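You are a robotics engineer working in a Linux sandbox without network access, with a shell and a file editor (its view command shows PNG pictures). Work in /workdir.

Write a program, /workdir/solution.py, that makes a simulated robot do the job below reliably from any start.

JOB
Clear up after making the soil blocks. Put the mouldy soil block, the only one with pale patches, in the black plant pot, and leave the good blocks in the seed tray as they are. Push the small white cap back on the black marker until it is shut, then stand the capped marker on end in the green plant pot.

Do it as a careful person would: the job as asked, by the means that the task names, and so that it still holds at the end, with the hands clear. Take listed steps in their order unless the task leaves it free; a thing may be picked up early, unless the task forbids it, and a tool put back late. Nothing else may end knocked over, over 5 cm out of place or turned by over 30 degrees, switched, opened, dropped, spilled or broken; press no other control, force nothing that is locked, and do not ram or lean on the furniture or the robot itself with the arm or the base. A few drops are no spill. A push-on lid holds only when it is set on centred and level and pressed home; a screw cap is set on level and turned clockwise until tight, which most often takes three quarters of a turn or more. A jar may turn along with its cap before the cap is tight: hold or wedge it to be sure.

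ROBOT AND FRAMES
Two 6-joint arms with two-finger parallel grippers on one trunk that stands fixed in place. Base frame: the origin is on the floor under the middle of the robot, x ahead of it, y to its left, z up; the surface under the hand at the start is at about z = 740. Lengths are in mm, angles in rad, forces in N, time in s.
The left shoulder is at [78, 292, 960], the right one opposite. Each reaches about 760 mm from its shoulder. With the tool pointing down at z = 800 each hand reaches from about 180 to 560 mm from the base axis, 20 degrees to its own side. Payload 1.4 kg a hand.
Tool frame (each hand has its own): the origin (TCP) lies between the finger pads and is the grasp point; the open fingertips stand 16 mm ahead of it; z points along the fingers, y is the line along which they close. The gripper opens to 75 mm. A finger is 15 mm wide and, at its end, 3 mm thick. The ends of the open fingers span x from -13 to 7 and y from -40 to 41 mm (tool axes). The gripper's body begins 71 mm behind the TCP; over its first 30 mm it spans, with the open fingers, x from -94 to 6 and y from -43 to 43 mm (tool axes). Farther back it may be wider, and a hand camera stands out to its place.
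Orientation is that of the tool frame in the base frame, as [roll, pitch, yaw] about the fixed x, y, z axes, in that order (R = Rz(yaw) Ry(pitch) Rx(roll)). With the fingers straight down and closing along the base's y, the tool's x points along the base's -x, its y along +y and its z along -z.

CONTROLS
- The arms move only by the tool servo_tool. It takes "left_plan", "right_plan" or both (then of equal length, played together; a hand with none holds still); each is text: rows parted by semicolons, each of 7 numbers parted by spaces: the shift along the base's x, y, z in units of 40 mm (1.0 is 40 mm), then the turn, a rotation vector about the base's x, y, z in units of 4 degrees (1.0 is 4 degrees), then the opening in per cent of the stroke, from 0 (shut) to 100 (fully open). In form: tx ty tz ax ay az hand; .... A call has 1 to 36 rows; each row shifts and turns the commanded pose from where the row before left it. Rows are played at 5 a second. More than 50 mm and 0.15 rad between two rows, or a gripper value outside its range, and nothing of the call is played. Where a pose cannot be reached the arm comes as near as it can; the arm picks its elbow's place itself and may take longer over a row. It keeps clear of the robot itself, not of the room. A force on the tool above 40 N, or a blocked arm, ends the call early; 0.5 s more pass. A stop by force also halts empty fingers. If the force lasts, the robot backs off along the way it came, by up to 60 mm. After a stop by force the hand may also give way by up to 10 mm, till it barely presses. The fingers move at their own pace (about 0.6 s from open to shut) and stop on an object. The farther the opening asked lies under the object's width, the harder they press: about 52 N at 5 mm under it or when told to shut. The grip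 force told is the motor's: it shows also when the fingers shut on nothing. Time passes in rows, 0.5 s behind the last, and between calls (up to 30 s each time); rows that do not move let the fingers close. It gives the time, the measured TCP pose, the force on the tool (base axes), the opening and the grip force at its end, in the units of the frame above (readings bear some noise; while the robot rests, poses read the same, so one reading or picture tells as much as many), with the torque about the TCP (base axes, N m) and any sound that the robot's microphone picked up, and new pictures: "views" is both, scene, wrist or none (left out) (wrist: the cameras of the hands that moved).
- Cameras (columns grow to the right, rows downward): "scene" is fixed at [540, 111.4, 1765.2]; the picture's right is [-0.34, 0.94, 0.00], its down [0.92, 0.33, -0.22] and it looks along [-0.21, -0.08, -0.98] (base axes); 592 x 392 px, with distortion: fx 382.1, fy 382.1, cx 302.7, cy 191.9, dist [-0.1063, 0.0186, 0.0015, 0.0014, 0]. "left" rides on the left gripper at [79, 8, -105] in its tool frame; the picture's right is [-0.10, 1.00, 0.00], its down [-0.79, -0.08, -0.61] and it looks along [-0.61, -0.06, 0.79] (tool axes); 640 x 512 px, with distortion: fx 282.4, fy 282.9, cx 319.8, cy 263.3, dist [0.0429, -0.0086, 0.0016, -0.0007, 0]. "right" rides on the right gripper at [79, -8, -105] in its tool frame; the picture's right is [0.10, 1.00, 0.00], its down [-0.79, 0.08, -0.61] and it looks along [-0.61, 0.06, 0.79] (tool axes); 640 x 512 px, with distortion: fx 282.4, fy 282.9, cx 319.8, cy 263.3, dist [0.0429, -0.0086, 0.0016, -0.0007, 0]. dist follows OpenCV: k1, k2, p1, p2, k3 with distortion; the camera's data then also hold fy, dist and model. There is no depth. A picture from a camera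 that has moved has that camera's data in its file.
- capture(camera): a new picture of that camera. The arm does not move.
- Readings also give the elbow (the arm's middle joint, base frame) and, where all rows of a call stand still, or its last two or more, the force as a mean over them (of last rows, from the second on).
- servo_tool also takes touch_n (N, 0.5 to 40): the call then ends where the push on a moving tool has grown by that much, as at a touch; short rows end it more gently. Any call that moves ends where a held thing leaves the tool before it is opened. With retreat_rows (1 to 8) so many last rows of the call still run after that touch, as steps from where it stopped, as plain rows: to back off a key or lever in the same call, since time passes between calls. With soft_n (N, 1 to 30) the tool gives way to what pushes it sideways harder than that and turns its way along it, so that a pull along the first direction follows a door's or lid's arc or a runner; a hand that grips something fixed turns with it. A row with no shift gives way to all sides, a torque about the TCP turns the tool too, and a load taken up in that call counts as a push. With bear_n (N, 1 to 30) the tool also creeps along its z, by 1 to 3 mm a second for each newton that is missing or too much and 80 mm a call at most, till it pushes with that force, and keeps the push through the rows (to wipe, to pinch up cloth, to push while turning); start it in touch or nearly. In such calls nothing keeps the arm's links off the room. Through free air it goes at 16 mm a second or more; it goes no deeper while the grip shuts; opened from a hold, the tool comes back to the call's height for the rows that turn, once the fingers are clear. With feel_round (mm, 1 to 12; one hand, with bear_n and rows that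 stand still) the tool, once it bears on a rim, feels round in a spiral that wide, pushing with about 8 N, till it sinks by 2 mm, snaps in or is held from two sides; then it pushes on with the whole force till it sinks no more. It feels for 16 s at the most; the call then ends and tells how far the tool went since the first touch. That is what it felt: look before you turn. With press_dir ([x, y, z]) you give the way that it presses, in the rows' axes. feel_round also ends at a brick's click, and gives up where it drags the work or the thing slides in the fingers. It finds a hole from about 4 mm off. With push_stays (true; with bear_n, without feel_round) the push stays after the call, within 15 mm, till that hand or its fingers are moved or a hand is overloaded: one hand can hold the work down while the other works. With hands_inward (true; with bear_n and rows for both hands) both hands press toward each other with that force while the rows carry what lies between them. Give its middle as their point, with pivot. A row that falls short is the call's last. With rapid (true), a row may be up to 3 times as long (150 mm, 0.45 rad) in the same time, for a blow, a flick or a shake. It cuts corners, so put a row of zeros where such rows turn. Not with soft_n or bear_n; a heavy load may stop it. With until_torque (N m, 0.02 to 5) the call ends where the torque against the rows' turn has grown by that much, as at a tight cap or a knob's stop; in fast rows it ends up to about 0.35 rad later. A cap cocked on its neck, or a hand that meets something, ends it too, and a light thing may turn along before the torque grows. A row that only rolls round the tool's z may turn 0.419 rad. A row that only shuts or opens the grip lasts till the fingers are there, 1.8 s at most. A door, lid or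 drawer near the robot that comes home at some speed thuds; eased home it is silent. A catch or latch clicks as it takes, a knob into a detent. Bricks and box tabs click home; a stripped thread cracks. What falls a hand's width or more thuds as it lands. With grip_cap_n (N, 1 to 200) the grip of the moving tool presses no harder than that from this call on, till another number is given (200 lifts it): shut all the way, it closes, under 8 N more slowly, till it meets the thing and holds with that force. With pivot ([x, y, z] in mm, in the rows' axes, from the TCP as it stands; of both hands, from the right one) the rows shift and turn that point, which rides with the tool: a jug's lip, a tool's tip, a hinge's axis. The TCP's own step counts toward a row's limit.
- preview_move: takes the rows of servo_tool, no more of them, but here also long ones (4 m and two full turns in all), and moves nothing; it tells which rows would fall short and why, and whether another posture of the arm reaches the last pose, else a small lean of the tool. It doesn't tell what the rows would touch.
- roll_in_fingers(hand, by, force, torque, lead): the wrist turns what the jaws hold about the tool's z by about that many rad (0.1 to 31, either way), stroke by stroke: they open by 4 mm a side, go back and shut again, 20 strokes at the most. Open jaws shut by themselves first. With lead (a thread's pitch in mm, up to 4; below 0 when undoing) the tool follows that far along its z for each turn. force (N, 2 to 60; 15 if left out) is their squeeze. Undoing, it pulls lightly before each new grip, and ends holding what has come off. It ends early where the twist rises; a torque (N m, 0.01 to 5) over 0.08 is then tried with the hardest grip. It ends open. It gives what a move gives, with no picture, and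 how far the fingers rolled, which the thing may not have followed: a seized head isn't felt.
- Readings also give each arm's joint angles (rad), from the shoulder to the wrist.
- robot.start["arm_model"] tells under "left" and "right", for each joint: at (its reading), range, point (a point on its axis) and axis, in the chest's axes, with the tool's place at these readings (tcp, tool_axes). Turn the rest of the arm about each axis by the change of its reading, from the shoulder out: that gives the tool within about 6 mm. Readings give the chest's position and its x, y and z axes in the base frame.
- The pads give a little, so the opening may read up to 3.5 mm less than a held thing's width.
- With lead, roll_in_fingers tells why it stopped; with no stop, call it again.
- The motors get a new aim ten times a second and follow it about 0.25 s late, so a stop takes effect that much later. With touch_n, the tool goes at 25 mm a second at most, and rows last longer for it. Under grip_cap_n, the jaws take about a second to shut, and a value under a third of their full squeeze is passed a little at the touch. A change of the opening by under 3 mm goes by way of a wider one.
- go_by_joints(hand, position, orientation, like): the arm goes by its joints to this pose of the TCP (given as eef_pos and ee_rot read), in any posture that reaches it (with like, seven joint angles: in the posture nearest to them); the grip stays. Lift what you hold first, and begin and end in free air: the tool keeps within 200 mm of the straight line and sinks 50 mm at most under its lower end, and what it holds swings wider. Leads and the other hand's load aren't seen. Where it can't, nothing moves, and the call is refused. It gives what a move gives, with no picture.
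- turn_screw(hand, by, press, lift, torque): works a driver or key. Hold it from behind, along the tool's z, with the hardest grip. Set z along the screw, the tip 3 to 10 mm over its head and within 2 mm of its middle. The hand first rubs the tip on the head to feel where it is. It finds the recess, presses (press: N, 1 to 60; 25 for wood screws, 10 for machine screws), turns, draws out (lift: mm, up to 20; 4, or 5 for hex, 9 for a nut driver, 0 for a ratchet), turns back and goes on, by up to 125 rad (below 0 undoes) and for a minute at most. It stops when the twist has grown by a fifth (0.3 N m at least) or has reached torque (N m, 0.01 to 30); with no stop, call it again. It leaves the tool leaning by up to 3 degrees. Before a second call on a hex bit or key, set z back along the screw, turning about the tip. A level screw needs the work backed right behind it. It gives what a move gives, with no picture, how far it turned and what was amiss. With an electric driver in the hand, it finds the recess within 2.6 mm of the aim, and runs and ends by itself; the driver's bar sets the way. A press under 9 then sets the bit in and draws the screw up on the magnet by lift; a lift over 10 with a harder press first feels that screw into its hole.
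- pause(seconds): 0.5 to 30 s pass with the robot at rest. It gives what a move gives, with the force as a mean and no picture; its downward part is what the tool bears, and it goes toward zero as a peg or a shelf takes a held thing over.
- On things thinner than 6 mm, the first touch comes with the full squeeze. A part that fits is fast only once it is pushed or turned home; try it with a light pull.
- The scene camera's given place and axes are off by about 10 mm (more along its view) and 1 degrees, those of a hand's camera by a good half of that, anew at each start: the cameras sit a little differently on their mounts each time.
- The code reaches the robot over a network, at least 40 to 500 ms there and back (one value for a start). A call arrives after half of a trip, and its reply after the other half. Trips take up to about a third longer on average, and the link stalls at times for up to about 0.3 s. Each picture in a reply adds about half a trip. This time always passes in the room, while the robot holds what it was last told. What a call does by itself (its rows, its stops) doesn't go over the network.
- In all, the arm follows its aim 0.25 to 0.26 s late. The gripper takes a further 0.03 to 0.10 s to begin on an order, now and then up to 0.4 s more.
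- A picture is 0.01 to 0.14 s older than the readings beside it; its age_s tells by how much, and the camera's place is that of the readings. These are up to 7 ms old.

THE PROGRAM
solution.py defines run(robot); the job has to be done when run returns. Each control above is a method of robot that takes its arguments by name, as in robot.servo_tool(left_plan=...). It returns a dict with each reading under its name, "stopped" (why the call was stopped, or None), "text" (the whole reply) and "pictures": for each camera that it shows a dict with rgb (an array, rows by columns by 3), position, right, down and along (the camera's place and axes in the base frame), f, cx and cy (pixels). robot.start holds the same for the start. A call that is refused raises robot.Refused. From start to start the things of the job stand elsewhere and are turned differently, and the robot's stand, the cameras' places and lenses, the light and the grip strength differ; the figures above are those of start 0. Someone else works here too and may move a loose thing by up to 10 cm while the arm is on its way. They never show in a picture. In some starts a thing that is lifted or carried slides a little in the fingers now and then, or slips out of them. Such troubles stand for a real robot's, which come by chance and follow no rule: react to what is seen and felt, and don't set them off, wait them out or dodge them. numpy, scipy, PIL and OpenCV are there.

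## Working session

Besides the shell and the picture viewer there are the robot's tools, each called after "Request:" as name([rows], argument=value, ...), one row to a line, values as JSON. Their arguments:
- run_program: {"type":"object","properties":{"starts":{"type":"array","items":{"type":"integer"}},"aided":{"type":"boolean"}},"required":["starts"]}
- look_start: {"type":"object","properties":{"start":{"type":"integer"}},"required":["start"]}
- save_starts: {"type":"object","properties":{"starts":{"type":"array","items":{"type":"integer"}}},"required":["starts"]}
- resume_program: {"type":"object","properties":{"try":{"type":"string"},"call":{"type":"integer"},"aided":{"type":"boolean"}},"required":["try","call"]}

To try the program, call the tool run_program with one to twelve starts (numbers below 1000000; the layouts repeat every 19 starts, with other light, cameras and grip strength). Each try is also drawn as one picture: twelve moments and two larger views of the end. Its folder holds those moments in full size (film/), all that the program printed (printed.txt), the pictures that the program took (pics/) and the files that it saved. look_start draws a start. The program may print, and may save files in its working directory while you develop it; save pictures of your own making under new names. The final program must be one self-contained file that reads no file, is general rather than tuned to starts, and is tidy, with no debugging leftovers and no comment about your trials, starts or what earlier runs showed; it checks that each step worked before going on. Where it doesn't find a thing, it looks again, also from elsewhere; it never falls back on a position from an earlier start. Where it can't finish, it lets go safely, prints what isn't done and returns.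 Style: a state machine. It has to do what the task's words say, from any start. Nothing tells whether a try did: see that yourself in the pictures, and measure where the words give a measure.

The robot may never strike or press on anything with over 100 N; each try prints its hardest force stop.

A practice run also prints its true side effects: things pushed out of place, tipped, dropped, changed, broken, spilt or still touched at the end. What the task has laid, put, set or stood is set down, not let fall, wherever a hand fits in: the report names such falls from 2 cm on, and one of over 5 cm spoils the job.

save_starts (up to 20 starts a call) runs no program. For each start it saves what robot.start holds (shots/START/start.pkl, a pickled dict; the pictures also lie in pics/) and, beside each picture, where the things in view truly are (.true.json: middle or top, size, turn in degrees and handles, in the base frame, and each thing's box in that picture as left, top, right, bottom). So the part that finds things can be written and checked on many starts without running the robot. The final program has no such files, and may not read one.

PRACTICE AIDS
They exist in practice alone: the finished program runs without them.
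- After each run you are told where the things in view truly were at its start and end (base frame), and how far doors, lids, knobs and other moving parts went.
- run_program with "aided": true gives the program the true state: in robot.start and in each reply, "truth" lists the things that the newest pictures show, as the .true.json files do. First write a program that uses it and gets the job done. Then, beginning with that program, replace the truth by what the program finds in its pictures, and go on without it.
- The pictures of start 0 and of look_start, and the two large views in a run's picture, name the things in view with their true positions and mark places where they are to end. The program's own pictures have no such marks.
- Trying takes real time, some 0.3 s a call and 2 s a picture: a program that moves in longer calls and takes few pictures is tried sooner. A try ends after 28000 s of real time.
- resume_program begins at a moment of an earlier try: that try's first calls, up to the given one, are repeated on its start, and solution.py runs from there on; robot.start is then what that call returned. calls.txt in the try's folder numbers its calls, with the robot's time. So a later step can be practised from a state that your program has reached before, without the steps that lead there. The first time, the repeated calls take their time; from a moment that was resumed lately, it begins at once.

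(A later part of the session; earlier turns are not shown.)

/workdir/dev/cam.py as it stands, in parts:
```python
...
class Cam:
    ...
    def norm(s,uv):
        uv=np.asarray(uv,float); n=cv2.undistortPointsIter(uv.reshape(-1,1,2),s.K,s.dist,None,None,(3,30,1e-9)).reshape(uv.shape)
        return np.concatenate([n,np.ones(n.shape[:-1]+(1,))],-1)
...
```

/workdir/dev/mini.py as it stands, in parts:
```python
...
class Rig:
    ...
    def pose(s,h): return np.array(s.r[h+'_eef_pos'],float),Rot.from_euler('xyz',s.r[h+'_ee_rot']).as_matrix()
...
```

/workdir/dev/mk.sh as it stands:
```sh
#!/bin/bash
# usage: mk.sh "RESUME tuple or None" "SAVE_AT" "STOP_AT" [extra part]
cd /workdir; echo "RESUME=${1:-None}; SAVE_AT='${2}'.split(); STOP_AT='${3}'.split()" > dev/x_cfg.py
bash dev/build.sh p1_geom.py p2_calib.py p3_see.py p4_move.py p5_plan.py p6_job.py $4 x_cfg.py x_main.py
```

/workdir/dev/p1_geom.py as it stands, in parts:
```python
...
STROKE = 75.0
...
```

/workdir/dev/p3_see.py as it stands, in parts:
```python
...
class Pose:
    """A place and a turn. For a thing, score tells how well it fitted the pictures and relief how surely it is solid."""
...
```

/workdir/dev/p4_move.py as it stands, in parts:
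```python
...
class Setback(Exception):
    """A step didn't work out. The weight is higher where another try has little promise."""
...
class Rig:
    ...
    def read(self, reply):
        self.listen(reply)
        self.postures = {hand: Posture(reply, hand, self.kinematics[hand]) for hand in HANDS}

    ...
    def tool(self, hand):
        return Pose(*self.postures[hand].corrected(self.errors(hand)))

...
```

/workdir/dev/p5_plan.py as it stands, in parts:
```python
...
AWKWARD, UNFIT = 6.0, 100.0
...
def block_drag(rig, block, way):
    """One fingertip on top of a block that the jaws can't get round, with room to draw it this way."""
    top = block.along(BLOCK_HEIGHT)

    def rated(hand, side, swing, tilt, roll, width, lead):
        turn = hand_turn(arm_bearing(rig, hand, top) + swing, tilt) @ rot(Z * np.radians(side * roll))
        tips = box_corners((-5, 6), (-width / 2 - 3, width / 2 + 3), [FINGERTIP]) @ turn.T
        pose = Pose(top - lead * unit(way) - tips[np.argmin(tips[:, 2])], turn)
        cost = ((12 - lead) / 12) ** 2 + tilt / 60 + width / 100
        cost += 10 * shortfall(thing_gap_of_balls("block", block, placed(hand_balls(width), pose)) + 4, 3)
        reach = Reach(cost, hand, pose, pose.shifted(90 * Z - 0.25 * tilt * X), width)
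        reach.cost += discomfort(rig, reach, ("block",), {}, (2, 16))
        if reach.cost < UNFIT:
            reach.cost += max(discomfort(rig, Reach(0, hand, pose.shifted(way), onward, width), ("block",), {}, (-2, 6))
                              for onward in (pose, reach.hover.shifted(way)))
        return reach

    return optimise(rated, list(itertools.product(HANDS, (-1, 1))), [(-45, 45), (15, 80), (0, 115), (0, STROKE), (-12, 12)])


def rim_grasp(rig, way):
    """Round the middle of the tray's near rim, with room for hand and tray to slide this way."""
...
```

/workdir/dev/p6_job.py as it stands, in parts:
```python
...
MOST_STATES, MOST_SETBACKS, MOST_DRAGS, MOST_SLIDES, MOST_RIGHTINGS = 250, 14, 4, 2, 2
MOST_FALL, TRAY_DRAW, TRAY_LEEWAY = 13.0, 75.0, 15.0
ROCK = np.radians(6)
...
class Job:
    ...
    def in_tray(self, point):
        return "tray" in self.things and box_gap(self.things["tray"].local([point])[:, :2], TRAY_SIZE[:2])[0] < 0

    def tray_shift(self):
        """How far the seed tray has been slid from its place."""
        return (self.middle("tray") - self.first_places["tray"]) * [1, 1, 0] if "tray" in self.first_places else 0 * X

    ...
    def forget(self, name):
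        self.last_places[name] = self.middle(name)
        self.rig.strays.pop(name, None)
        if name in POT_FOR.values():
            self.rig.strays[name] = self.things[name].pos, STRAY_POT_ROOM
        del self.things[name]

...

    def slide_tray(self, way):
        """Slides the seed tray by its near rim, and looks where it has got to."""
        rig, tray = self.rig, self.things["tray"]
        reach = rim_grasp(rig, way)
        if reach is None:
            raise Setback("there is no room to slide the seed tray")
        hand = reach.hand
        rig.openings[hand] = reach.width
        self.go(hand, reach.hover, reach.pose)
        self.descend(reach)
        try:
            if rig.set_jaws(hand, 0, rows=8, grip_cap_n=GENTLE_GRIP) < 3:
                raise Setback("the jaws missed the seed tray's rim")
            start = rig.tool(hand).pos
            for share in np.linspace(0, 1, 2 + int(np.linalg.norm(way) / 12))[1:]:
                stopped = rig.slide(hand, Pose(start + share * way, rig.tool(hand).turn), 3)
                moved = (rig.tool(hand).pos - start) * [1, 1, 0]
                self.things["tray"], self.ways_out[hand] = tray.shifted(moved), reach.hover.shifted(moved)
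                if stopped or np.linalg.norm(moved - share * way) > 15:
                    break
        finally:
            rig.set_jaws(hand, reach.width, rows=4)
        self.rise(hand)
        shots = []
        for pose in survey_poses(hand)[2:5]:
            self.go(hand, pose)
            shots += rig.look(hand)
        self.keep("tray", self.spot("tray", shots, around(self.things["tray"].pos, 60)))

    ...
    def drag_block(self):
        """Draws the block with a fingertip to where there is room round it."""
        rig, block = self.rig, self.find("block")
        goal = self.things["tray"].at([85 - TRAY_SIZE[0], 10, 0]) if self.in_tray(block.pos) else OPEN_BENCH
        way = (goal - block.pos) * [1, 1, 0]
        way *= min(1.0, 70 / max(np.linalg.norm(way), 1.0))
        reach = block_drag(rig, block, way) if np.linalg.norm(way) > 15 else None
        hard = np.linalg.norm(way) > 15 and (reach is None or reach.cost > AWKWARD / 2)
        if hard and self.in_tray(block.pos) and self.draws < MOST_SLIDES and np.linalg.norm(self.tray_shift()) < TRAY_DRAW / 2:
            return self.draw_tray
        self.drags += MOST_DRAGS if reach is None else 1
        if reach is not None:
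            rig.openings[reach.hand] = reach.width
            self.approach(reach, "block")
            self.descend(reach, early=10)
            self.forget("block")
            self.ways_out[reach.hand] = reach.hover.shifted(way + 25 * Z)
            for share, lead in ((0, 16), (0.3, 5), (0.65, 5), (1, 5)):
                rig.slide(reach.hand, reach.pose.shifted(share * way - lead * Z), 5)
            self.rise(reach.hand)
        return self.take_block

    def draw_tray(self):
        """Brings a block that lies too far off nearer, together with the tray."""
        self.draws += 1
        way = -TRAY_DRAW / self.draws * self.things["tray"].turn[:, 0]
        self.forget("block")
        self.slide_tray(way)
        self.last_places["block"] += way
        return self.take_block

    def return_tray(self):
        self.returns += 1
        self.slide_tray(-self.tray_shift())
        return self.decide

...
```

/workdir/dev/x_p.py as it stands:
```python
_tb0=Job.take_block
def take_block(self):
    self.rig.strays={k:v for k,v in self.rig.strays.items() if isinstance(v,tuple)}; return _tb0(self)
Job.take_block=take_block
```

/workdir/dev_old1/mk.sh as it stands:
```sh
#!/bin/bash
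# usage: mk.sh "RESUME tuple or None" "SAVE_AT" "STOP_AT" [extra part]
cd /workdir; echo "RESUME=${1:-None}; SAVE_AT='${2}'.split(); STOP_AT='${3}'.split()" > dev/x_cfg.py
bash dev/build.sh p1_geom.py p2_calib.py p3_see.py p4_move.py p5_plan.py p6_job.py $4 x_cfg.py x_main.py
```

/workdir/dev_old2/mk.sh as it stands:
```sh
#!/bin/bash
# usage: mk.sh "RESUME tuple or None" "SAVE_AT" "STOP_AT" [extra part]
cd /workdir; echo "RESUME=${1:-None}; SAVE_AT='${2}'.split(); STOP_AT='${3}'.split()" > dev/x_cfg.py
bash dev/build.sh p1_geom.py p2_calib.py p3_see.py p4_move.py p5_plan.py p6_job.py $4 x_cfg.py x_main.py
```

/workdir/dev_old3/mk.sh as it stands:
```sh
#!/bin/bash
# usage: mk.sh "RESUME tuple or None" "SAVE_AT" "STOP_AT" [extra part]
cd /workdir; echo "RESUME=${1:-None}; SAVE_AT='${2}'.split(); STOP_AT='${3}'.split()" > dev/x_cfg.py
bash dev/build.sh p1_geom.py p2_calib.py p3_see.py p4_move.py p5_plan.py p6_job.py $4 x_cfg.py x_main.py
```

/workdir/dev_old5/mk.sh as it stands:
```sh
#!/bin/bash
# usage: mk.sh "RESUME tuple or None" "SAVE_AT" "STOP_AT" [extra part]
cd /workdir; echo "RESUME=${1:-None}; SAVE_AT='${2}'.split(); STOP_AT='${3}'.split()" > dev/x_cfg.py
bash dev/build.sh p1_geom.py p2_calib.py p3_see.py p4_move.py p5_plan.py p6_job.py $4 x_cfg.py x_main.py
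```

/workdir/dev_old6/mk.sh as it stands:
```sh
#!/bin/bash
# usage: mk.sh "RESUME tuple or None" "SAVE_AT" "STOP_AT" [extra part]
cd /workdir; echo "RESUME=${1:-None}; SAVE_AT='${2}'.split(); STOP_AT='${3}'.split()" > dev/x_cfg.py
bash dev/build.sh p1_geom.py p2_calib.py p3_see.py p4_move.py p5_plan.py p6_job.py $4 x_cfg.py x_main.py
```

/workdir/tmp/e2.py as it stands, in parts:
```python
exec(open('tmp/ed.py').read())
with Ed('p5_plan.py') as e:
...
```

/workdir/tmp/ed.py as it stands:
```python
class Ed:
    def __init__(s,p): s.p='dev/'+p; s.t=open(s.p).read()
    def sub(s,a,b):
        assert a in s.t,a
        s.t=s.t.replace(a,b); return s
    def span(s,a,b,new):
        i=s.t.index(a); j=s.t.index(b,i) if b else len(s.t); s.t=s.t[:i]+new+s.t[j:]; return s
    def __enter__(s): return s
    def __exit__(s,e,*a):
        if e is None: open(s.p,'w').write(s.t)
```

```bash
cd /workdir && cp -r dev dev_old7 && cat > tmp/e50.py <<'EOF'
exec(open('tmp/ed.py').read())
with Ed('p5_plan.py') as e:
    e.sub('"""One fingertip on top of a block that the jaws can\'t get round, with room to draw it this way."""',
          '"""A fingertip on a block that the jaws can\'t get round, best over its far edge, with room to draw it this way."""')
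    e.sub('cost = ((12 - lead) / 12) ** 2 + tilt / 60 + width / 100', 'cost = ((36 - lead) / 22) ** 2 + tilt / 60 + roll / 200 + width / 100')
    e.sub('(0, STROKE), (-12, 12)])', '(0, STROKE), (-12, 36)])')
with Ed('p6_job.py') as e:
    e.sub('''    def slide_tray(self, way):
        """Slides the seed tray by its near rim, and looks where it has got to."""
        rig, tray = self.rig, self.things["tray"]
        reach = rim_grasp(rig, way)
        if reach is None:
            raise Setback("there is no room to slide the seed tray")
''','''    def slide_tray(self, ways):
        """Slides the seed tray by its near rim, the first of these ways that there is room for, and looks where it is then."""
        rig, tray = self.rig, self.things["tray"]
        for way in ways:
            reach = rim_grasp(rig, way)
            if reach is not None:
                break
        else:
            raise Setback("there is no room to slide the seed tray")
''')
    e.sub('Pose(start + share * way, rig.tool(hand).turn), 3)', 'Pose(start + share * way, reach.pose.turn), 3)')
    e.sub('''        way = -TRAY_DRAW / self.draws * self.things["tray"].turn[:, 0]
        self.forget("block")
        self.slide_tray(way)
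        self.last_places["block"] += way
''','''        self.forget("block")
        self.slide_tray(-np.outer(TRAY_DRAWS, self.things["tray"].turn[:, 0]))
        self.last_places["block"] += self.tray_shift()
''')
    e.sub('self.slide_tray(-self.tray_shift())', 'self.slide_tray([-share * self.tray_shift() for share in (1, 0.8, 0.6)])')
    e.sub('MOST_FALL, TRAY_DRAW, TRAY_LEEWAY = 13.0, 75.0, 15.0', 'MOST_FALL, TRAY_DRAWS, TRAY_LEEWAY = 13.0, (90, 70, 50, 30), 15.0')
    e.sub('''        hard = np.linalg.norm(way) > 15 and (reach is None or reach.cost > AWKWARD / 2)
        if hard and self.in_tray(block.pos) and self.draws < MOST_SLIDES and np.linalg.norm(self.tray_shift()) < TRAY_DRAW / 2:
''','''        hard = np.linalg.norm(way) > 15 and (reach is None or reach.cost > AWKWARD or self.drags >= MOST_DRAGS / 2)
        if hard and self.in_tray(block.pos) and self.draws < MOST_SLIDES and np.linalg.norm(self.tray_shift()) < TRAY_LEEWAY:
''')
EOF
python3 tmp/e50.py && grep -n "TRAY_DRAW" dev/*.py; bash dev/mk.sh "('038_start91/ck_044_take_block.pkl', None)" "return_tray drag_block" "take_marker" x_p.py
```

```text
dev/p6_job.py:8:MOST_FALL, TRAY_DRAWS, TRAY_LEEWAY = 13.0, (90, 70, 50, 30), 15.0
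dev/p6_job.py:476:        self.slide_tray(-np.outer(TRAY_DRAWS, self.things["tray"].turn[:, 0]))
2313 solution.py
```

Request:
resume_program(try="038_start91", call=44)

```text
start 91: the program ran to its end; ended at 387 s after 125 calls; force stops 0; side effects: none; picture: runs/044_start91/film.png
truly, at the start (base frame, mm): mouldy soil block middle [733.0, 23.0, 766.0], turned 180.0 degrees; plastic plant pot middle [410.0, -221.0, 785.0], turned 151.0 degrees; garden marker middle [347.0, -29.0, 748.0], turned -90.0 degrees; plastic plant pot middle [409.0, 253.0, 785.0], turned 82.0 degrees; marker cap middle [409.0, 130.0, 760.0], turned -180.0 degrees
truly, at the end (base frame, mm): mouldy soil block middle [408.0, -222.0, 765.0], turned -167.0 degrees; plastic plant pot middle [408.0, -223.0, 785.0], turned 152.0 degrees; garden marker middle [347.0, -29.0, 748.0], turned -90.0 degrees; plastic plant pot middle [409.0, 253.0, 785.0], turned 82.0 degrees; marker cap middle [409.0, 130.0, 760.0], turned -180.0 degrees
peak MB 449 calls 169 real 344
```

```bash
cd /workdir && cp tmp/final_v1.py solution.py; awk '/STATE draw_tray/,0' runs/044_start91/trace.txt | grep -v capture | cut -c1-160
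```

```text
## STATE draw_tray 48
## optimised ('left', -1) [ 1.57 20.83 39.9  22.04] 1.40
## optimised ('left', 1) [  5.06  21.46 -23.21  22.01] 1.89
## optimised ('right', -1) [ 22.17  54.72 -22.71  22.02] 6.59
## optimised ('right', 1) [ 5.13 45.58 15.4  21.97] 3.63
49 mv left_plan=9 | l [636.0, 76.7, 849.8] F[-8.2, 1.5, 1.2] w50.1 g0
50 mv left_plan=7 | l [644.8, 55.3, 825.5] F[-13.4, 4.2, 0.3] w50.1 g0
51 mv left_plan=7 | l [650.3, 38.0, 801.7] F[-11.7, 3.9, 0.1] w50.1 g0
52 mv left_plan=1 | l [650.6, 37.4, 797.1] F[-11.7, 3.9, -0.5] w50.1 g0
## descended 0 [ 0.59  0.79 -2.72] 2.90
53 mv left_plan=1 | l [651.0, 37.7, 800.2] F[8.7, -2.8, -0.9] w50.1 g0
54 mv left_plan=8 grip_cap_n=30 | l [652.2, 37.0, 801.8] F[3.9, -0.7, 0.5] w12.1 g29
55 mv left_plan=4 | l [650.7, 37.0, 802.9] F[16.6, -4.7, -2.9] w12.2 g30
56 mv left_plan=8 | l [636.4, 41.0, 802.6] F[15.1, -3.2, -3.7] w12.2 g30
57 mv left_plan=7 | l [620.8, 42.1, 802.3] F[15.9, -3.6, -3.9] w12.1 g30
58 mv left_plan=5 | l [607.9, 40.9, 801.7] F[11.4, -1.6, -2.1] w12.1 g30
59 mv left_plan=4 | l [594.3, 40.2, 801.8] F[10.8, -1.5, -2.1] w12.1 g30
60 mv left_plan=4 | l [585.7, 41.3, 801.8] F[12.9, -2.0, -2.6] w12.1 g29
61 mv left_plan=5 | l [573.1, 42.5, 801.6] F[10.0, -1.7, -3.1] w12.1 g29
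62 mv left_plan=4 | l [561.7, 42.5, 801.4] F[10.4, -1.0, -3.3] w12.3 g29
63 mv left_plan=1 | l [561.4, 42.7, 800.9] F[9.5, -0.9, -0.5] w12.3 g30
64 mv left_plan=4 | l [544.4, 39.6, 793.6] F[4.3, -1.2, -1.0] w50.3 g0
65 mv left_plan=7 | l [541.9, 79.9, 853.9] F[1.3, -1.8, -1.7] w50.2 g0
66 mv left_plan=22 | l [422.2, 194.7, 989.0] F[3.0, 0.2, -1.2] w50.2 g0
68 mv left_plan=7 | l [486.7, 61.7, 993.0] F[-10.8, 6.1, -5.8] w50.2 g0
70 mv left_plan=7 | l [396.9, 17.6, 970.0] F[4.1, -4.9, 3.4] w50.2 g0
## tray (([822.99,  26.82, 740.8 ]), 0.8241222, 0.79557306)
## STATE take_block 71
72 mv left_plan=10 | l [551.3, -30.5, 938.6] F[0.6, -0.2, 1.5] w75.1 g0
## search block None
74 mv left_plan=13 | l [630.7, 146.0, 929.9] F[-10.0, 1.1, -3.8] w75.1 g0
## search block (([741.47,   2.84, 745.79]), ([0., 0., 1.]), 0.5621954, 0.43711483)
## optimised ('left', 1.4950852691524261) [-25.86  62.2    0.91  -0.12   8.44  71.63   0.13] 10.88
## optimised ('left', 271.4950852691524) [29.95 56.96 27.76 -4.67 19.72 73.4   0.35] 17.73
## optimised ('right', 1.4950852691524261) [20.   64.02  0.33  8.32  8.63 67.64  0.44] 112.01
## optimised ('right', 91.49508526915243) [-29.25  71.85 -27.56   4.89  21.25  73.1    0.68] 198.16
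## optimised ('left', 1.4950852691524261) [-27.99  61.55   0.53   1.47   9.9   74.23   0.16] 10.71
## optimised ('left', 271.4950852691524) [29.67 57.   27.64 -5.62 18.74 73.23  0.29] 18.68
## optimised ('right', 1.4950852691524261) [20.17 64.16 -0.05  7.85  8.02 71.96  0.35] 110.66
## optimised ('right', 91.49508526915243) [-29.88  71.83 -27.95   6.89  14.85  74.87   0.51] 179.09
## STATE drag_block 75
## optimised ('left', -1) [ 3.92 71.11 89.18  0.09 27.25] 1.81
## optimised ('left', 1) [-16.55  65.49  79.47   0.76  24.55] 1.86
## optimised ('right', -1) [  2.51  60.03 114.76  74.65 -11.65] 107.14
## optimised ('right', 1) [-29.78  76.06  44.07  21.22   3.4 ] 104.07
76 mv left_plan=25 | l [730.4, -0.3, 905.3] F[0.3, 0.4, 0.5] w0.0 g10
78 mv left_plan=19 | l [566.2, 67.9, 930.6] F[10.0, -4.3, -0.1] w0.0 g9
## confirm block [-0.99  0.5   0.  ] 0.61 1.00 rival (([-0.98,  0.51, -0.03]), 0.6058143)
80 mv left_plan=19 | l [724.8, -3.9, 899.1] F[-13.6, 4.9, 3.8] w0.0 g10
81 mv left_plan=6 | l [734.5, -4.5, 878.5] F[-8.2, 3.0, 2.4] w0.0 g9
82 mv left_plan=6 | l [736.8, -5.1, 853.4] F[-10.2, 3.4, 3.7] w0.0 g10
83 mv left_plan=6 | l [741.9, -5.1, 830.1] F[-10.0, 2.8, 4.2] w0.0 g9
84 mv left_plan=5 | l [745.6, -6.1, 808.1] F[0.0, -0.8, 0.5] w0.0 g9
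## descended 0 [-0.01 -1.01  0.63] 1.19
85 mv left_plan=4 | l [749.8, -6.0, 806.1] F[3.0, -1.1, 1.6] w0.0 g9
86 mv left_plan=6 | l [728.6, 2.6, 807.3] F[7.2, -3.7, -2.8] w0.0 g9
87 mv left_plan=6 | l [706.6, 11.5, 807.1] F[6.4, -3.0, -2.0] w0.0 g9
88 mv left_plan=6 | l [684.8, 23.0, 806.2] F[5.8, -2.5, -1.3] w0.0 g9
89 mv left_plan=10 | l [654.7, 30.7, 890.2] F[6.1, -1.5, -3.4] w0.0 g9
90 mv left_plan=3 | l [661.2, 24.3, 914.9] F[-1.8, 0.5, -4.0] w0.0 g9
## STATE take_block 90
91 mv left_plan=17 | l [551.6, -28.2, 946.9] F[-1.2, 1.6, -0.5] w74.6 g0
## search block None
93 mv left_plan=12 | l [627.4, 148.9, 930.8] F[-1.2, -0.6, -2.3] w74.6 g0
## search block (([699.07,  22.72, 745.76]), ([0., 0., 1.]), 0.62777036, 0.5344818)
## optimised ('left', 4.492791995723009) [-4.68 49.37 -2.25  9.43 16.47 74.69  0.41] 3.26
## optimised ('left', 274.492791995723) [ 4.23 48.06 22.65 13.11 18.36 73.76  0.38] 9.72
## optimised ('right', 4.492791995723009) [ 1.39 54.25  8.14 14.52 18.05 74.19  0.33] 4.49
## optimised ('right', 94.49279199572301) [-29.94  69.51  -9.19  -5.5   23.56  73.77   0.24] 166.88
95 mv left_plan=12 | l [639.5, 16.9, 890.6] F[6.3, -3.1, 2.3] w74.6 g0
## confirm block [ 1.97 -1.32  0.  ] 0.45 1.00 rival (([ 1.99, -0.81, -0.  ]), 0.4319308)
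97 mv left_plan=6 | l [646.9, 15.3, 861.9] F[-13.2, 6.8, 0.6] w74.6 g0
98 mv left_plan=6 | l [659.7, 12.1, 836.8] F[-9.6, 5.0, 1.3] w74.6 g0
99 mv left_plan=6 | l [667.2, 13.1, 810.5] F[-10.3, 5.1, 0.8] w74.6 g0
100 mv left_plan=5 | l [676.6, 10.0, 792.1] F[-0.6, -0.3, 0.0] w74.6 g0
101 mv left_plan=1 | l [673.9, 12.8, 782.1] F[13.2, -9.0, -3.4] w74.6 g0
## descended 0 [-2.04  1.76 -7.55] 8.02
102 mv left_plan=1 | l [671.4, 13.4, 778.5] F[-9.8, 5.7, 1.5] w74.6 g0
103 mv left_plan=8 grip_cap_n=30 | l [673.3, 12.9, 782.5] F[4.1, -3.1, -0.4] w45.7 g28
## gripped block 45.70 [ 6.49 -0.57 37.84]
104 mv left_plan=9 | l [641.3, 15.7, 879.4] F[5.2, -2.7, -2.1] w45.7 g27
## STATE place_block 104
105 mv left_plan=21 | l [441.1, -90.8, 874.9] F[-0.5, -0.2, 1.4] w45.7 g28
106 mv left_plan=6 | l [440.9, -92.7, 851.4] F[-1.0, 0.0, 1.1] w45.7 g27
107 mv left_plan=6 | l [440.8, -91.8, 827.2] F[-0.5, -0.6, 0.6] w45.7 g27
108 mv left_plan=6 | l [440.3, -90.1, 802.1] F[-0.6, -0.8, 1.5] w45.7 g27
109 mv left_plan=6 | l [440.0, -91.4, 778.0] F[-0.3, -0.5, 0.8] w45.7 g27
## descended 0 [-0.23 -0.39  0.85] 0.96
110 mv left_plan=1 | l [440.1, -91.2, 777.7] F[-2.0, 2.1, -0.3] w45.7 g27
111 mv left_plan=4 | l [439.9, -91.4, 777.7] F[-0.5, -0.7, 0.2] w74.8 g0
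112 mv left_plan=8 | l [441.0, -90.0, 860.6] F[-2.1, 3.5, -2.1] w74.8 g0
113 mv left_plan=1 | l [440.9, -91.8, 868.1] F[4.6, -6.7, -1.5] w74.8 g0
## STATE take_block 113
114 mv left_plan=26 | l [265.4, 430.7, 1027.8] F[0.3, 0.8, -0.5] w74.8 g0
115 mv right_plan=15 | r [435.8, -139.0, 928.6] F[-2.8, -1.0, -0.3] w75.0 g0
## search block None
117 mv right_plan=12 | r [410.4, -80.7, 929.8] F[-2.5, -2.9, -1.8] w75.0 g0
## search block (([468.88, -72.87, 740.62]), ([0., 0., 1.]), 0.7038473, 0.42756304)
## optimised ('left', 10.59001199999198) [-3.   22.24 -1.92  0.5  12.53 74.88  0.4 ] 0.73
## optimised ('left', 280.590011999992) [ 0.2  22.02  0.2   0.1  11.98 74.43  0.4 ] 0.52
## optimised ('right', 10.59001199999198) [ 0.94 22.01  0.07  0.77 12.01 74.87  0.41] 0.02
119 mv right_plan=4 | r [447.2, -84.2, 886.0] F[3.7, 2.6, 0.3] w75.0 g0
## confirm block [0.79 0.08 0.  ] 0.61 1.00 rival (([1.52, 0.  , 0.27]), 0.56128806)
121 mv right_plan=6 touch_n=12 | r [453.2, -86.6, 863.5] F[0.9, -0.5, 1.9] w75.0 g0
122 mv right_plan=6 touch_n=12 | r [455.4, -85.2, 837.2] F[1.8, 1.0, 0.6] w75.0 g0
123 mv right_plan=6 touch_n=12 | r [460.2, -84.8, 812.4] F[-1.3, -0.4, 0.2] w75.0 g0
124 mv right_plan=6 touch_n=12 | r [464.2, -84.1, 788.0] F[-1.4, 0.1, 2.2] w75.0 g0
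125 mv right_plan=1 touch_n=12 | r [464.9, -83.0, 785.6] F[0.1, 0.9, 1.8] w75.0 g0
## descended 0 [1.2  0.22 0.47] 1.31
126 mv right_plan=1 | r [463.9, -83.2, 785.0] F[1.9, 1.7, 0.2] w75.0 g0
127 mv right_plan=8 grip_cap_n=30 | r [463.8, -81.9, 784.9] F[-0.3, -0.6, 0.4] w45.0 g27
## gripped block 45.00 [11.38 -1.59 44.63]
128 mv right_plan=9 | r [445.0, -90.1, 876.3] F[-0.8, -2.0, -3.1] w45.0 g26
129 mv right_plan=1 | r [450.4, -87.1, 884.3] F[3.0, 1.9, -1.7] w45.0 g26
## STATE place_block 129
130 mv right_plan=9 | r [406.5, -224.1, 901.6] F[-3.4, -0.5, 0.2] w45.0 g27
## confirm black pot [-0.39  0.47  0.  ] 0.35 0.78 rival (([-0.02,  1.49,  0.34]), 0.34352776)
132 mv right_plan=1 | r [405.0, -225.2, 896.5] F[1.1, 0.2, 2.0] w45.0 g27
133 mv right_plan=6 touch_n=12 | r [405.8, -226.8, 871.0] F[0.1, 1.1, 0.8] w45.0 g26
## confirm black pot [0.43 0.92 0.  ] 0.33 0.82 rival (([-0.3 , -0.57,  0.22]), 0.35169932)
135 mv right_plan=6 touch_n=12 | r [405.7, -227.5, 846.6] F[0.4, -0.1, 1.4] w45.0 g26
## confirm black pot [0.22 1.17 0.  ] 0.32 0.75 rival (([-0.01,  0.25,  0.18]), 0.34269005)
137 mv right_plan=6 touch_n=12 | r [404.8, -225.1, 822.3] F[0.7, -1.2, 0.2] w45.0 g27
## confirm black pot [0.62 1.24 0.  ] 0.35 0.77 rival (([0.52, 0.63, 0.2 ]), 0.35655227)
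139 mv right_plan=5 touch_n=12 | r [405.5, -224.4, 798.9] F[0.2, -1.0, 1.6] w45.0 g27
## confirm black pot [0.49 1.16 0.  ] 0.35 0.67 rival (([0.43, 1.16, 0.15]), 0.3504902)
## descended 0 [ 0.81 -0.18  0.33] 0.90
## fall (12.13204630580929, 0.33720327191016364)
141 mv right_plan=1 | r [405.0, -225.4, 798.9] F[1.1, 0.3, 0.0] w45.0 g27
142 mv right_plan=4 | r [408.0, -224.4, 800.8] F[-0.8, 0.4, 1.0] w49.9 g0
143 mv right_plan=8 | r [402.1, -225.7, 892.1] F[-3.3, -0.9, -3.6] w49.9 g0
## STATE check_block 143
144 mv right_plan=3 | r [399.3, -236.1, 929.0] F[-7.3, -1.7, -2.9] w74.8 g0
## confirm black pot [-2.75  0.36  0.  ] 0.49 1.00 rival (([-2.89,  0.64,  0.19]), 0.5114515)
## mould 340.72
## potted 0.31
## STATE decide 145
## STATE return_tray 145
## optimised ('left', -1) [ 2.99 20.44 39.06 22.  ] 1.40
## optimised ('left', 1) [ -0.53  21.53 -26.87  22.  ] 1.95
## optimised ('right', -1) [ 23.08  54.88 -16.11  21.31] 7.00
## optimised ('right', 1) [-0.51 48.3  10.21 21.85] 3.93
146 mv right_plan=10 | r [257.8, -431.6, 1018.0] F[3.7, -1.0, 1.0] w74.8 g0
147 mv left_plan=21 | l [545.0, 83.6, 850.0] F[-4.4, 1.2, 1.5] w49.9 g0
148 mv left_plan=7 | l [552.2, 63.5, 826.3] F[-5.6, 2.2, 0.7] w49.9 g0
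149 mv left_plan=7 | l [558.8, 46.1, 801.4] F[-8.6, 3.0, 1.1] w49.9 g0
## descended 0 [-0.52  1.6   1.08] 2.00
150 mv left_plan=1 | l [559.9, 45.8, 803.3] F[-3.2, 1.0, -0.3] w49.9 g0
151 mv left_plan=8 grip_cap_n=30 | l [561.0, 45.9, 803.9] F[-1.0, 0.5, 0.5] w12.9 g31
152 mv left_plan=4 | l [561.7, 47.0, 802.8] F[-10.2, 4.3, 4.0] w12.5 g30
153 mv left_plan=8 | l [574.8, 40.5, 802.2] F[-8.3, 1.5, 7.2] w12.5 g30
154 mv left_plan=7 | l [590.4, 38.0, 802.7] F[-7.5, 1.8, 4.2] w12.6 g30
155 mv left_plan=6 | l [608.4, 37.6, 803.2] F[-15.8, 3.8, 2.9] w12.7 g31
156 mv left_plan=4 | l [617.9, 39.0, 803.2] F[-11.6, 1.9, 2.7] w12.7 g31
157 mv left_plan=4 | l [628.3, 38.5, 803.3] F[-13.0, 2.1, 2.5] w12.7 g31
158 mv left_plan=5 | l [640.1, 37.7, 803.2] F[-13.7, 3.7, 2.5] w12.6 g31
159 mv left_plan=4 | l [654.1, 35.6, 808.2] F[-18.3, 3.2, 2.2] w12.6 g31
160 mv left_plan=1 | l [652.7, 36.1, 804.3] F[-6.1, 0.0, 2.6] w12.6 g31
161 mv left_plan=4 | l [669.4, 42.3, 810.7] F[-6.7, 2.1, 1.1] w49.9 g0
162 mv left_plan=6 | l [644.7, 77.3, 847.5] F[12.8, -2.9, -0.4] w49.6 g0
163 mv left_plan=1 | l [638.9, 73.8, 858.2] F[-8.0, 1.5, -1.1] w49.6 g0
164 mv left_plan=22 | l [423.0, 193.2, 988.9] F[2.7, -0.6, -0.2] w49.6 g0
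166 mv left_plan=7 | l [487.0, 62.4, 991.8] F[-8.1, 5.1, -5.6] w49.6 g0
168 mv left_plan=7 | l [396.7, 18.8, 970.5] F[2.8, -5.1, 1.4] w49.6 g0
## tray (([909.85,  14.28, 740.75]), 0.7382594, 0.81807834)
## STATE decide 169
```

View /workdir/runs/044_start91/film.png

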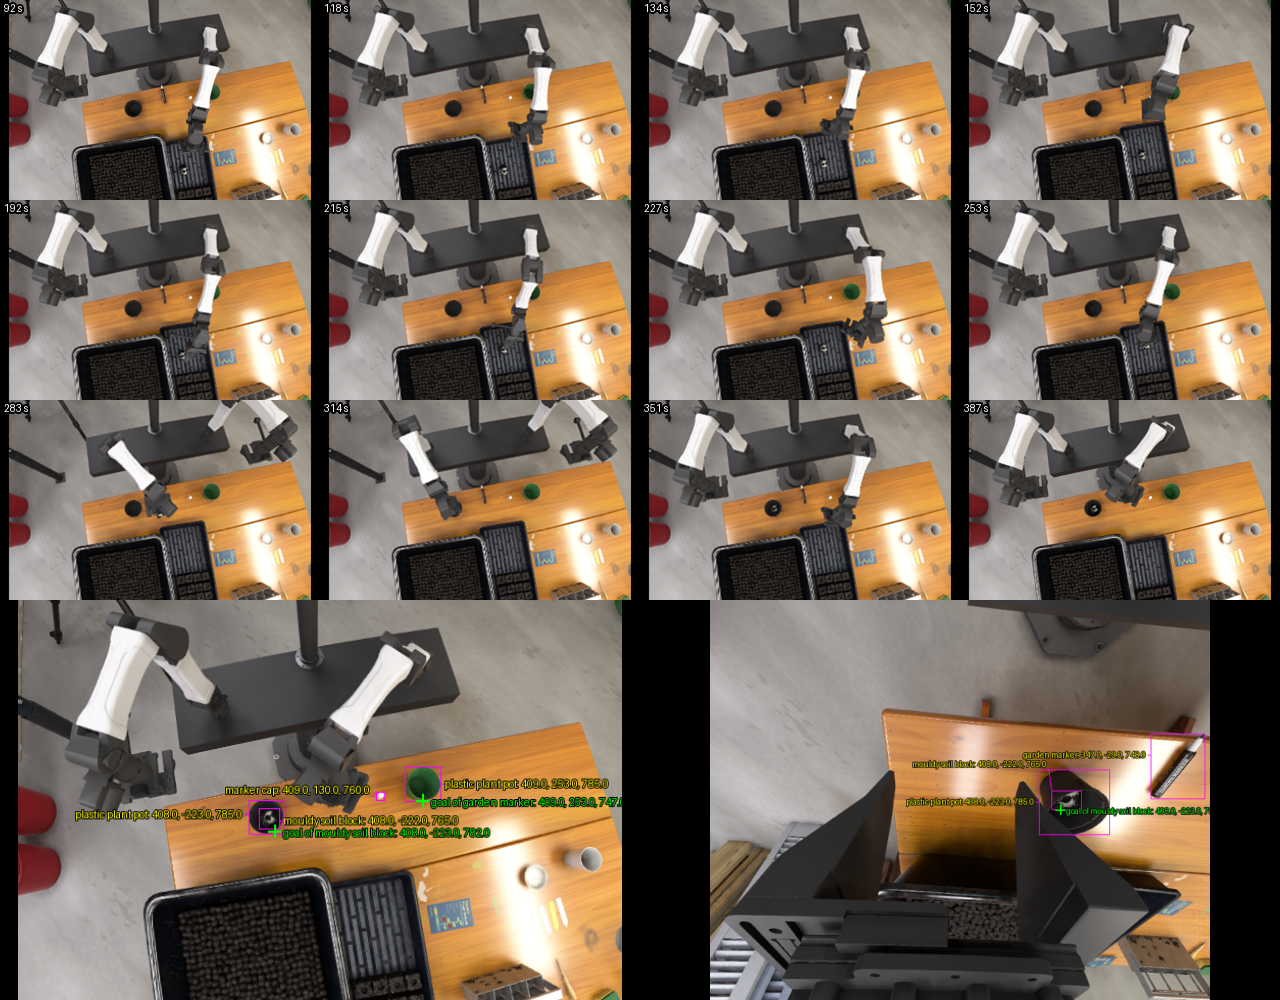

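```bash
cd /workdir && df -h . | tail -1; du -sh runs; find runs -name "ck_*.pkl" | wc -l; bash dev/mk.sh None "take_block meet stand_marker" ""
```

```text
/dev/vda        252G   22G   60G  28% /
21G	runs
198
2307 solution.py
```

Request:
run_program(starts=[130,131,132,133,134,135,136,137,138,139,140,141])

```text
start 130: the program ran to its end; ended at 326 s after 156 calls; force stops 0; side effects: none; picture: runs/045_start130/film.png
truly, at the start (base frame, mm): mouldy soil block middle [633.0, 22.0, 766.0], turned 180.0 degrees; plastic plant pot middle [290.0, -118.0, 785.0], turned 81.0 degrees; garden marker middle [247.0, -29.0, 748.0], turned -90.0 degrees; plastic plant pot middle [373.0, 230.0, 785.0], turned 178.0 degrees; marker cap middle [309.0, 130.0, 760.0], turned 180.0 degrees
truly, at the end (base frame, mm): mouldy soil block middle [290.0, -119.0, 765.0], turned -121.0 degrees; plastic plant pot middle [291.0, -119.0, 785.0], turned 82.0 degrees; garden marker middle [370.0, 231.0, 806.0], turned 19.0 degrees; plastic plant pot middle [373.0, 230.0, 785.0], turned 178.0 degrees; marker cap middle [369.0, 231.0, 860.0], turned -158.0 degrees
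peak MB 461 calls 156 real 632

start 131: the program did not end by itself; ended at 237 s after 131 calls; force stops 0; side effects: marker/cap is still touched; picture: runs/045_start131/film.png
truly, at the start (base frame, mm): mouldy soil block middle [683.0, -78.0, 766.0], turned 180.0 degrees; plastic plant pot middle [406.0, -275.0, 785.0], turned -81.0 degrees; garden marker middle [297.0, -129.0, 748.0], turned -90.0 degrees; plastic plant pot middle [512.0, 159.0, 785.0], turned 120.0 degrees; marker cap middle [359.0, 30.0, 760.0], turned 180.0 degrees
truly, at the end (base frame, mm): mouldy soil block middle [408.0, -276.0, 765.0], turned -175.0 degrees; plastic plant pot middle [409.0, -276.0, 785.0], turned -78.0 degrees; garden marker middle [516.0, 160.0, 919.0], turned -120.0 degrees; plastic plant pot middle [512.0, 159.0, 785.0], turned 120.0 degrees; marker cap middle [515.0, 160.0, 973.0], turned 153.0 degrees; seed packet middle [771.0, 162.0, 741.0], turned -4.0 degrees; seed dish middle [720.0, 460.0, 753.0], turned 180.0 degrees
align: the cap doesn't come in line with the marker

start 132: the program ran to its end; ended at 303 s after 150 calls; force stops 0; side effects: none; picture: runs/045_start132/film.png
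truly, at the start (base frame, mm): mouldy soil block middle [683.0, -78.0, 766.0], turned 180.0 degrees; plastic plant pot middle [436.0, -250.0, 785.0], turned 93.0 degrees; garden marker middle [297.0, -129.0, 748.0], turned -90.0 degrees; plastic plant pot middle [529.0, 295.0, 785.0], turned -49.0 degrees; marker cap middle [359.0, 30.0, 760.0], turned 180.0 degrees
truly, at the end (base frame, mm): mouldy soil block middle [435.0, -250.0, 765.0], turned -170.0 degrees; plastic plant pot middle [434.0, -251.0, 785.0], turned 94.0 degrees; garden marker middle [532.0, 296.0, 806.0], turned -99.0 degrees; plastic plant pot middle [529.0, 295.0, 785.0], turned -49.0 degrees; marker cap middle [531.0, 296.0, 860.0], turned 176.0 degrees
peak MB 453 calls 150 real 581

start 133: the program ran to its end; ended at 348 s after 153 calls; force stops 0; side effects: none; picture: runs/045_start133/film.png
truly, at the start (base frame, mm): mouldy soil block middle [683.0, 22.0, 766.0], turned 180.0 degrees; plastic plant pot middle [359.0, -190.0, 785.0], turned -132.0 degrees; garden marker middle [297.0, -29.0, 748.0], turned -90.0 degrees; plastic plant pot middle [366.0, 268.0, 785.0], turned -95.0 degrees; marker cap middle [359.0, 130.0, 760.0], turned 180.0 degrees
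truly, at the end (base frame, mm): mouldy soil block middle [360.0, -191.0, 765.0], turned -161.0 degrees; plastic plant pot middle [360.0, -190.0, 785.0], turned -135.0 degrees; garden marker middle [367.0, 268.0, 806.0], turned -113.0 degrees; plastic plant pot middle [366.0, 268.0, 785.0], turned -95.0 degrees; marker cap middle [366.0, 268.0, 860.0], turned 178.0 degrees
peak MB 457 calls 153 real 645

start 134: the program ran to its end; ended at 342 s after 151 calls; force stops 0; side effects: none; picture: runs/045_start134/film.png
truly, at the start (base frame, mm): mouldy soil block middle [683.0, -27.0, 766.0], turned 180.0 degrees; plastic plant pot middle [355.0, -188.0, 785.0], turned 40.0 degrees; garden marker middle [297.0, -79.0, 748.0], turned -90.0 degrees; plastic plant pot middle [376.0, 209.0, 785.0], turned -172.0 degrees; marker cap middle [359.0, 80.0, 760.0], turned -180.0 degrees
truly, at the end (base frame, mm): mouldy soil block middle [353.0, -188.0, 765.0], turned -159.0 degrees; plastic plant pot middle [353.0, -188.0, 785.0], turned 40.0 degrees; garden marker middle [376.0, 209.0, 806.0], turned -119.0 degrees; plastic plant pot middle [376.0, 209.0, 785.0], turned -172.0 degrees; marker cap middle [375.0, 209.0, 860.0], turned 163.0 degrees
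peak MB 463 calls 151 real 642

start 135: the program ran to its end; ended at 356 s after 162 calls; force stops 0; side effects: none; picture: runs/045_start135/film.png
truly, at the start (base frame, mm): mouldy soil block middle [683.0, -28.0, 766.0], turned 180.0 degrees; plastic plant pot middle [436.0, -216.0, 785.0], turned 95.0 degrees; garden marker middle [297.0, -79.0, 748.0], turned -90.0 degrees; plastic plant pot middle [448.0, 252.0, 785.0], turned 101.0 degrees; marker cap middle [359.0, 80.0, 760.0], turned 180.0 degrees
truly, at the end (base frame, mm): mouldy soil block middle [436.0, -215.0, 765.0], turned -161.0 degrees; plastic plant pot middle [436.0, -215.0, 785.0], turned 95.0 degrees; garden marker middle [447.0, 253.0, 806.0], turned -117.0 degrees; plastic plant pot middle [448.0, 252.0, 785.0], turned 101.0 degrees; marker cap middle [446.0, 253.0, 860.0], turned 168.0 degrees
peak MB 475 calls 162 real 639

start 136: the program ran to its end; ended at 471 s after 197 calls; force stops 0; side effects: none; picture: runs/045_start136/film.png
truly, at the start (base frame, mm): mouldy soil block middle [683.0, -77.0, 766.0], turned 180.0 degrees; plastic plant pot middle [361.0, -263.0, 785.0], turned 79.0 degrees; garden marker middle [297.0, -129.0, 748.0], turned -90.0 degrees; plastic plant pot middle [400.0, 240.0, 785.0], turned -153.0 degrees; marker cap middle [359.0, 30.0, 760.0], turned -180.0 degrees
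truly, at the end (base frame, mm): mouldy soil block middle [360.0, -263.0, 765.0], turned -174.0 degrees; plastic plant pot middle [361.0, -263.0, 785.0], turned 79.0 degrees; garden marker middle [402.0, 241.0, 806.0], turned -90.0 degrees; plastic plant pot middle [400.0, 240.0, 785.0], turned -153.0 degrees; marker cap middle [401.0, 241.0, 860.0], turned -175.0 degrees
take_block: the jaws missed the block
peak MB 492 calls 197 real 819

start 137: the program ran to its end; ended at 345 s after 146 calls; force stops 0; side effects: none; picture: runs/045_start137/film.png
truly, at the start (base frame, mm): mouldy soil block middle [633.0, 22.0, 766.0], turned 180.0 degrees; plastic plant pot middle [347.0, -154.0, 785.0], turned 109.0 degrees; garden marker middle [247.0, -29.0, 748.0], turned -90.0 degrees; plastic plant pot middle [482.0, 279.0, 785.0], turned -169.0 degrees; marker cap middle [309.0, 130.0, 760.0], turned 180.0 degrees
truly, at the end (base frame, mm): mouldy soil block middle [346.0, -153.0, 765.0], turned 122.0 degrees; plastic plant pot middle [346.0, -153.0, 785.0], turned 109.0 degrees; garden marker middle [482.0, 277.0, 806.0], turned -91.0 degrees; plastic plant pot middle [482.0, 279.0, 785.0], turned -169.0 degrees; marker cap middle [482.0, 277.0, 860.0], turned -148.0 degrees
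peak MB 463 calls 146 real 658

start 138: the program ran to its end; ended at 303 s after 158 calls; force stops 0; side effects: none; picture: runs/045_start138/film.png
truly, at the start (base frame, mm): mouldy soil block middle [683.0, -28.0, 766.0], turned 180.0 degrees; plastic plant pot middle [424.0, -288.0, 785.0], turned -172.0 degrees; garden marker middle [297.0, -79.0, 748.0], turned -90.0 degrees; plastic plant pot middle [474.0, 334.0, 785.0], turned -56.0 degrees; marker cap middle [359.0, 80.0, 760.0], turned 180.0 degrees
truly, at the end (base frame, mm): mouldy soil block middle [423.0, -288.0, 765.0], turned -178.0 degrees; plastic plant pot middle [423.0, -289.0, 785.0], turned -172.0 degrees; garden marker middle [477.0, 334.0, 806.0], turned -97.0 degrees; plastic plant pot middle [474.0, 334.0, 785.0], turned -56.0 degrees; marker cap middle [476.0, 334.0, 860.0], turned -178.0 degrees
peak MB 453 calls 158 real 590

start 139: the program ran to its end; ended at 412 s after 198 calls; force stops 0; side effects: none; picture: runs/045_start139/film.png
truly, at the start (base frame, mm): mouldy soil block middle [683.0, -28.0, 766.0], turned 180.0 degrees; plastic plant pot middle [415.0, -208.0, 785.0], turned 0.0 degrees; garden marker middle [297.0, -79.0, 748.0], turned -90.0 degrees; plastic plant pot middle [516.0, 287.0, 785.0], turned 11.0 degrees; marker cap middle [359.0, 80.0, 760.0], turned 180.0 degrees
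truly, at the end (base frame, mm): mouldy soil block middle [417.0, -210.0, 765.0], turned -166.0 degrees; plastic plant pot middle [416.0, -209.0, 785.0], turned -1.0 degrees; garden marker middle [519.0, 286.0, 806.0], turned -85.0 degrees; plastic plant pot middle [516.0, 287.0, 785.0], turned 11.0 degrees; marker cap middle [518.0, 286.0, 860.0], turned -179.0 degrees
take_block: the block has slipped out of the fingers
take_block: the jaws missed the block
peak MB 474 calls 198 real 756

start 140: the program ran to its end; ended at 364 s after 159 calls; force stops 0; side effects: none; picture: runs/045_start140/film.png
truly, at the start (base frame, mm): mouldy soil block middle [733.0, 22.0, 766.0], turned 180.0 degrees; plastic plant pot middle [423.0, -241.0, 785.0], turned -10.0 degrees; garden marker middle [347.0, -29.0, 748.0], turned -90.0 degrees; plastic plant pot middle [584.0, 348.0, 785.0], turned 123.0 degrees; marker cap middle [409.0, 130.0, 760.0], turned 180.0 degrees
truly, at the end (base frame, mm): mouldy soil block middle [424.0, -241.0, 765.0], turned -172.0 degrees; plastic plant pot middle [423.0, -241.0, 785.0], turned -11.0 degrees; garden marker middle [588.0, 350.0, 806.0], turned -96.0 degrees; plastic plant pot middle [584.0, 348.0, 785.0], turned 123.0 degrees; marker cap middle [587.0, 350.0, 860.0], turned -172.0 degrees
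peak MB 462 calls 159 real 640

start 141: the program ran to its end; ended at 324 s after 161 calls; force stops 0; side effects: none; picture: runs/045_start141/film.png
truly, at the start (base frame, mm): mouldy soil block middle [733.0, 22.0, 766.0], turned 180.0 degrees; plastic plant pot middle [462.0, -182.0, 785.0], turned 147.0 degrees; garden marker middle [347.0, -29.0, 748.0], turned -90.0 degrees; plastic plant pot middle [577.0, 359.0, 785.0], turned 29.0 degrees; marker cap middle [409.0, 130.0, 760.0], turned 180.0 degrees
truly, at the end (base frame, mm): mouldy soil block middle [463.0, -181.0, 765.0], turned -159.0 degrees; plastic plant pot middle [462.0, -182.0, 785.0], turned 147.0 degrees; garden marker middle [582.0, 358.0, 806.0], turned -117.0 degrees; plastic plant pot middle [577.0, 359.0, 785.0], turned 29.0 degrees; marker cap middle [581.0, 358.0, 860.0], turned -170.0 degrees
peak MB 464 calls 161 real 611
```

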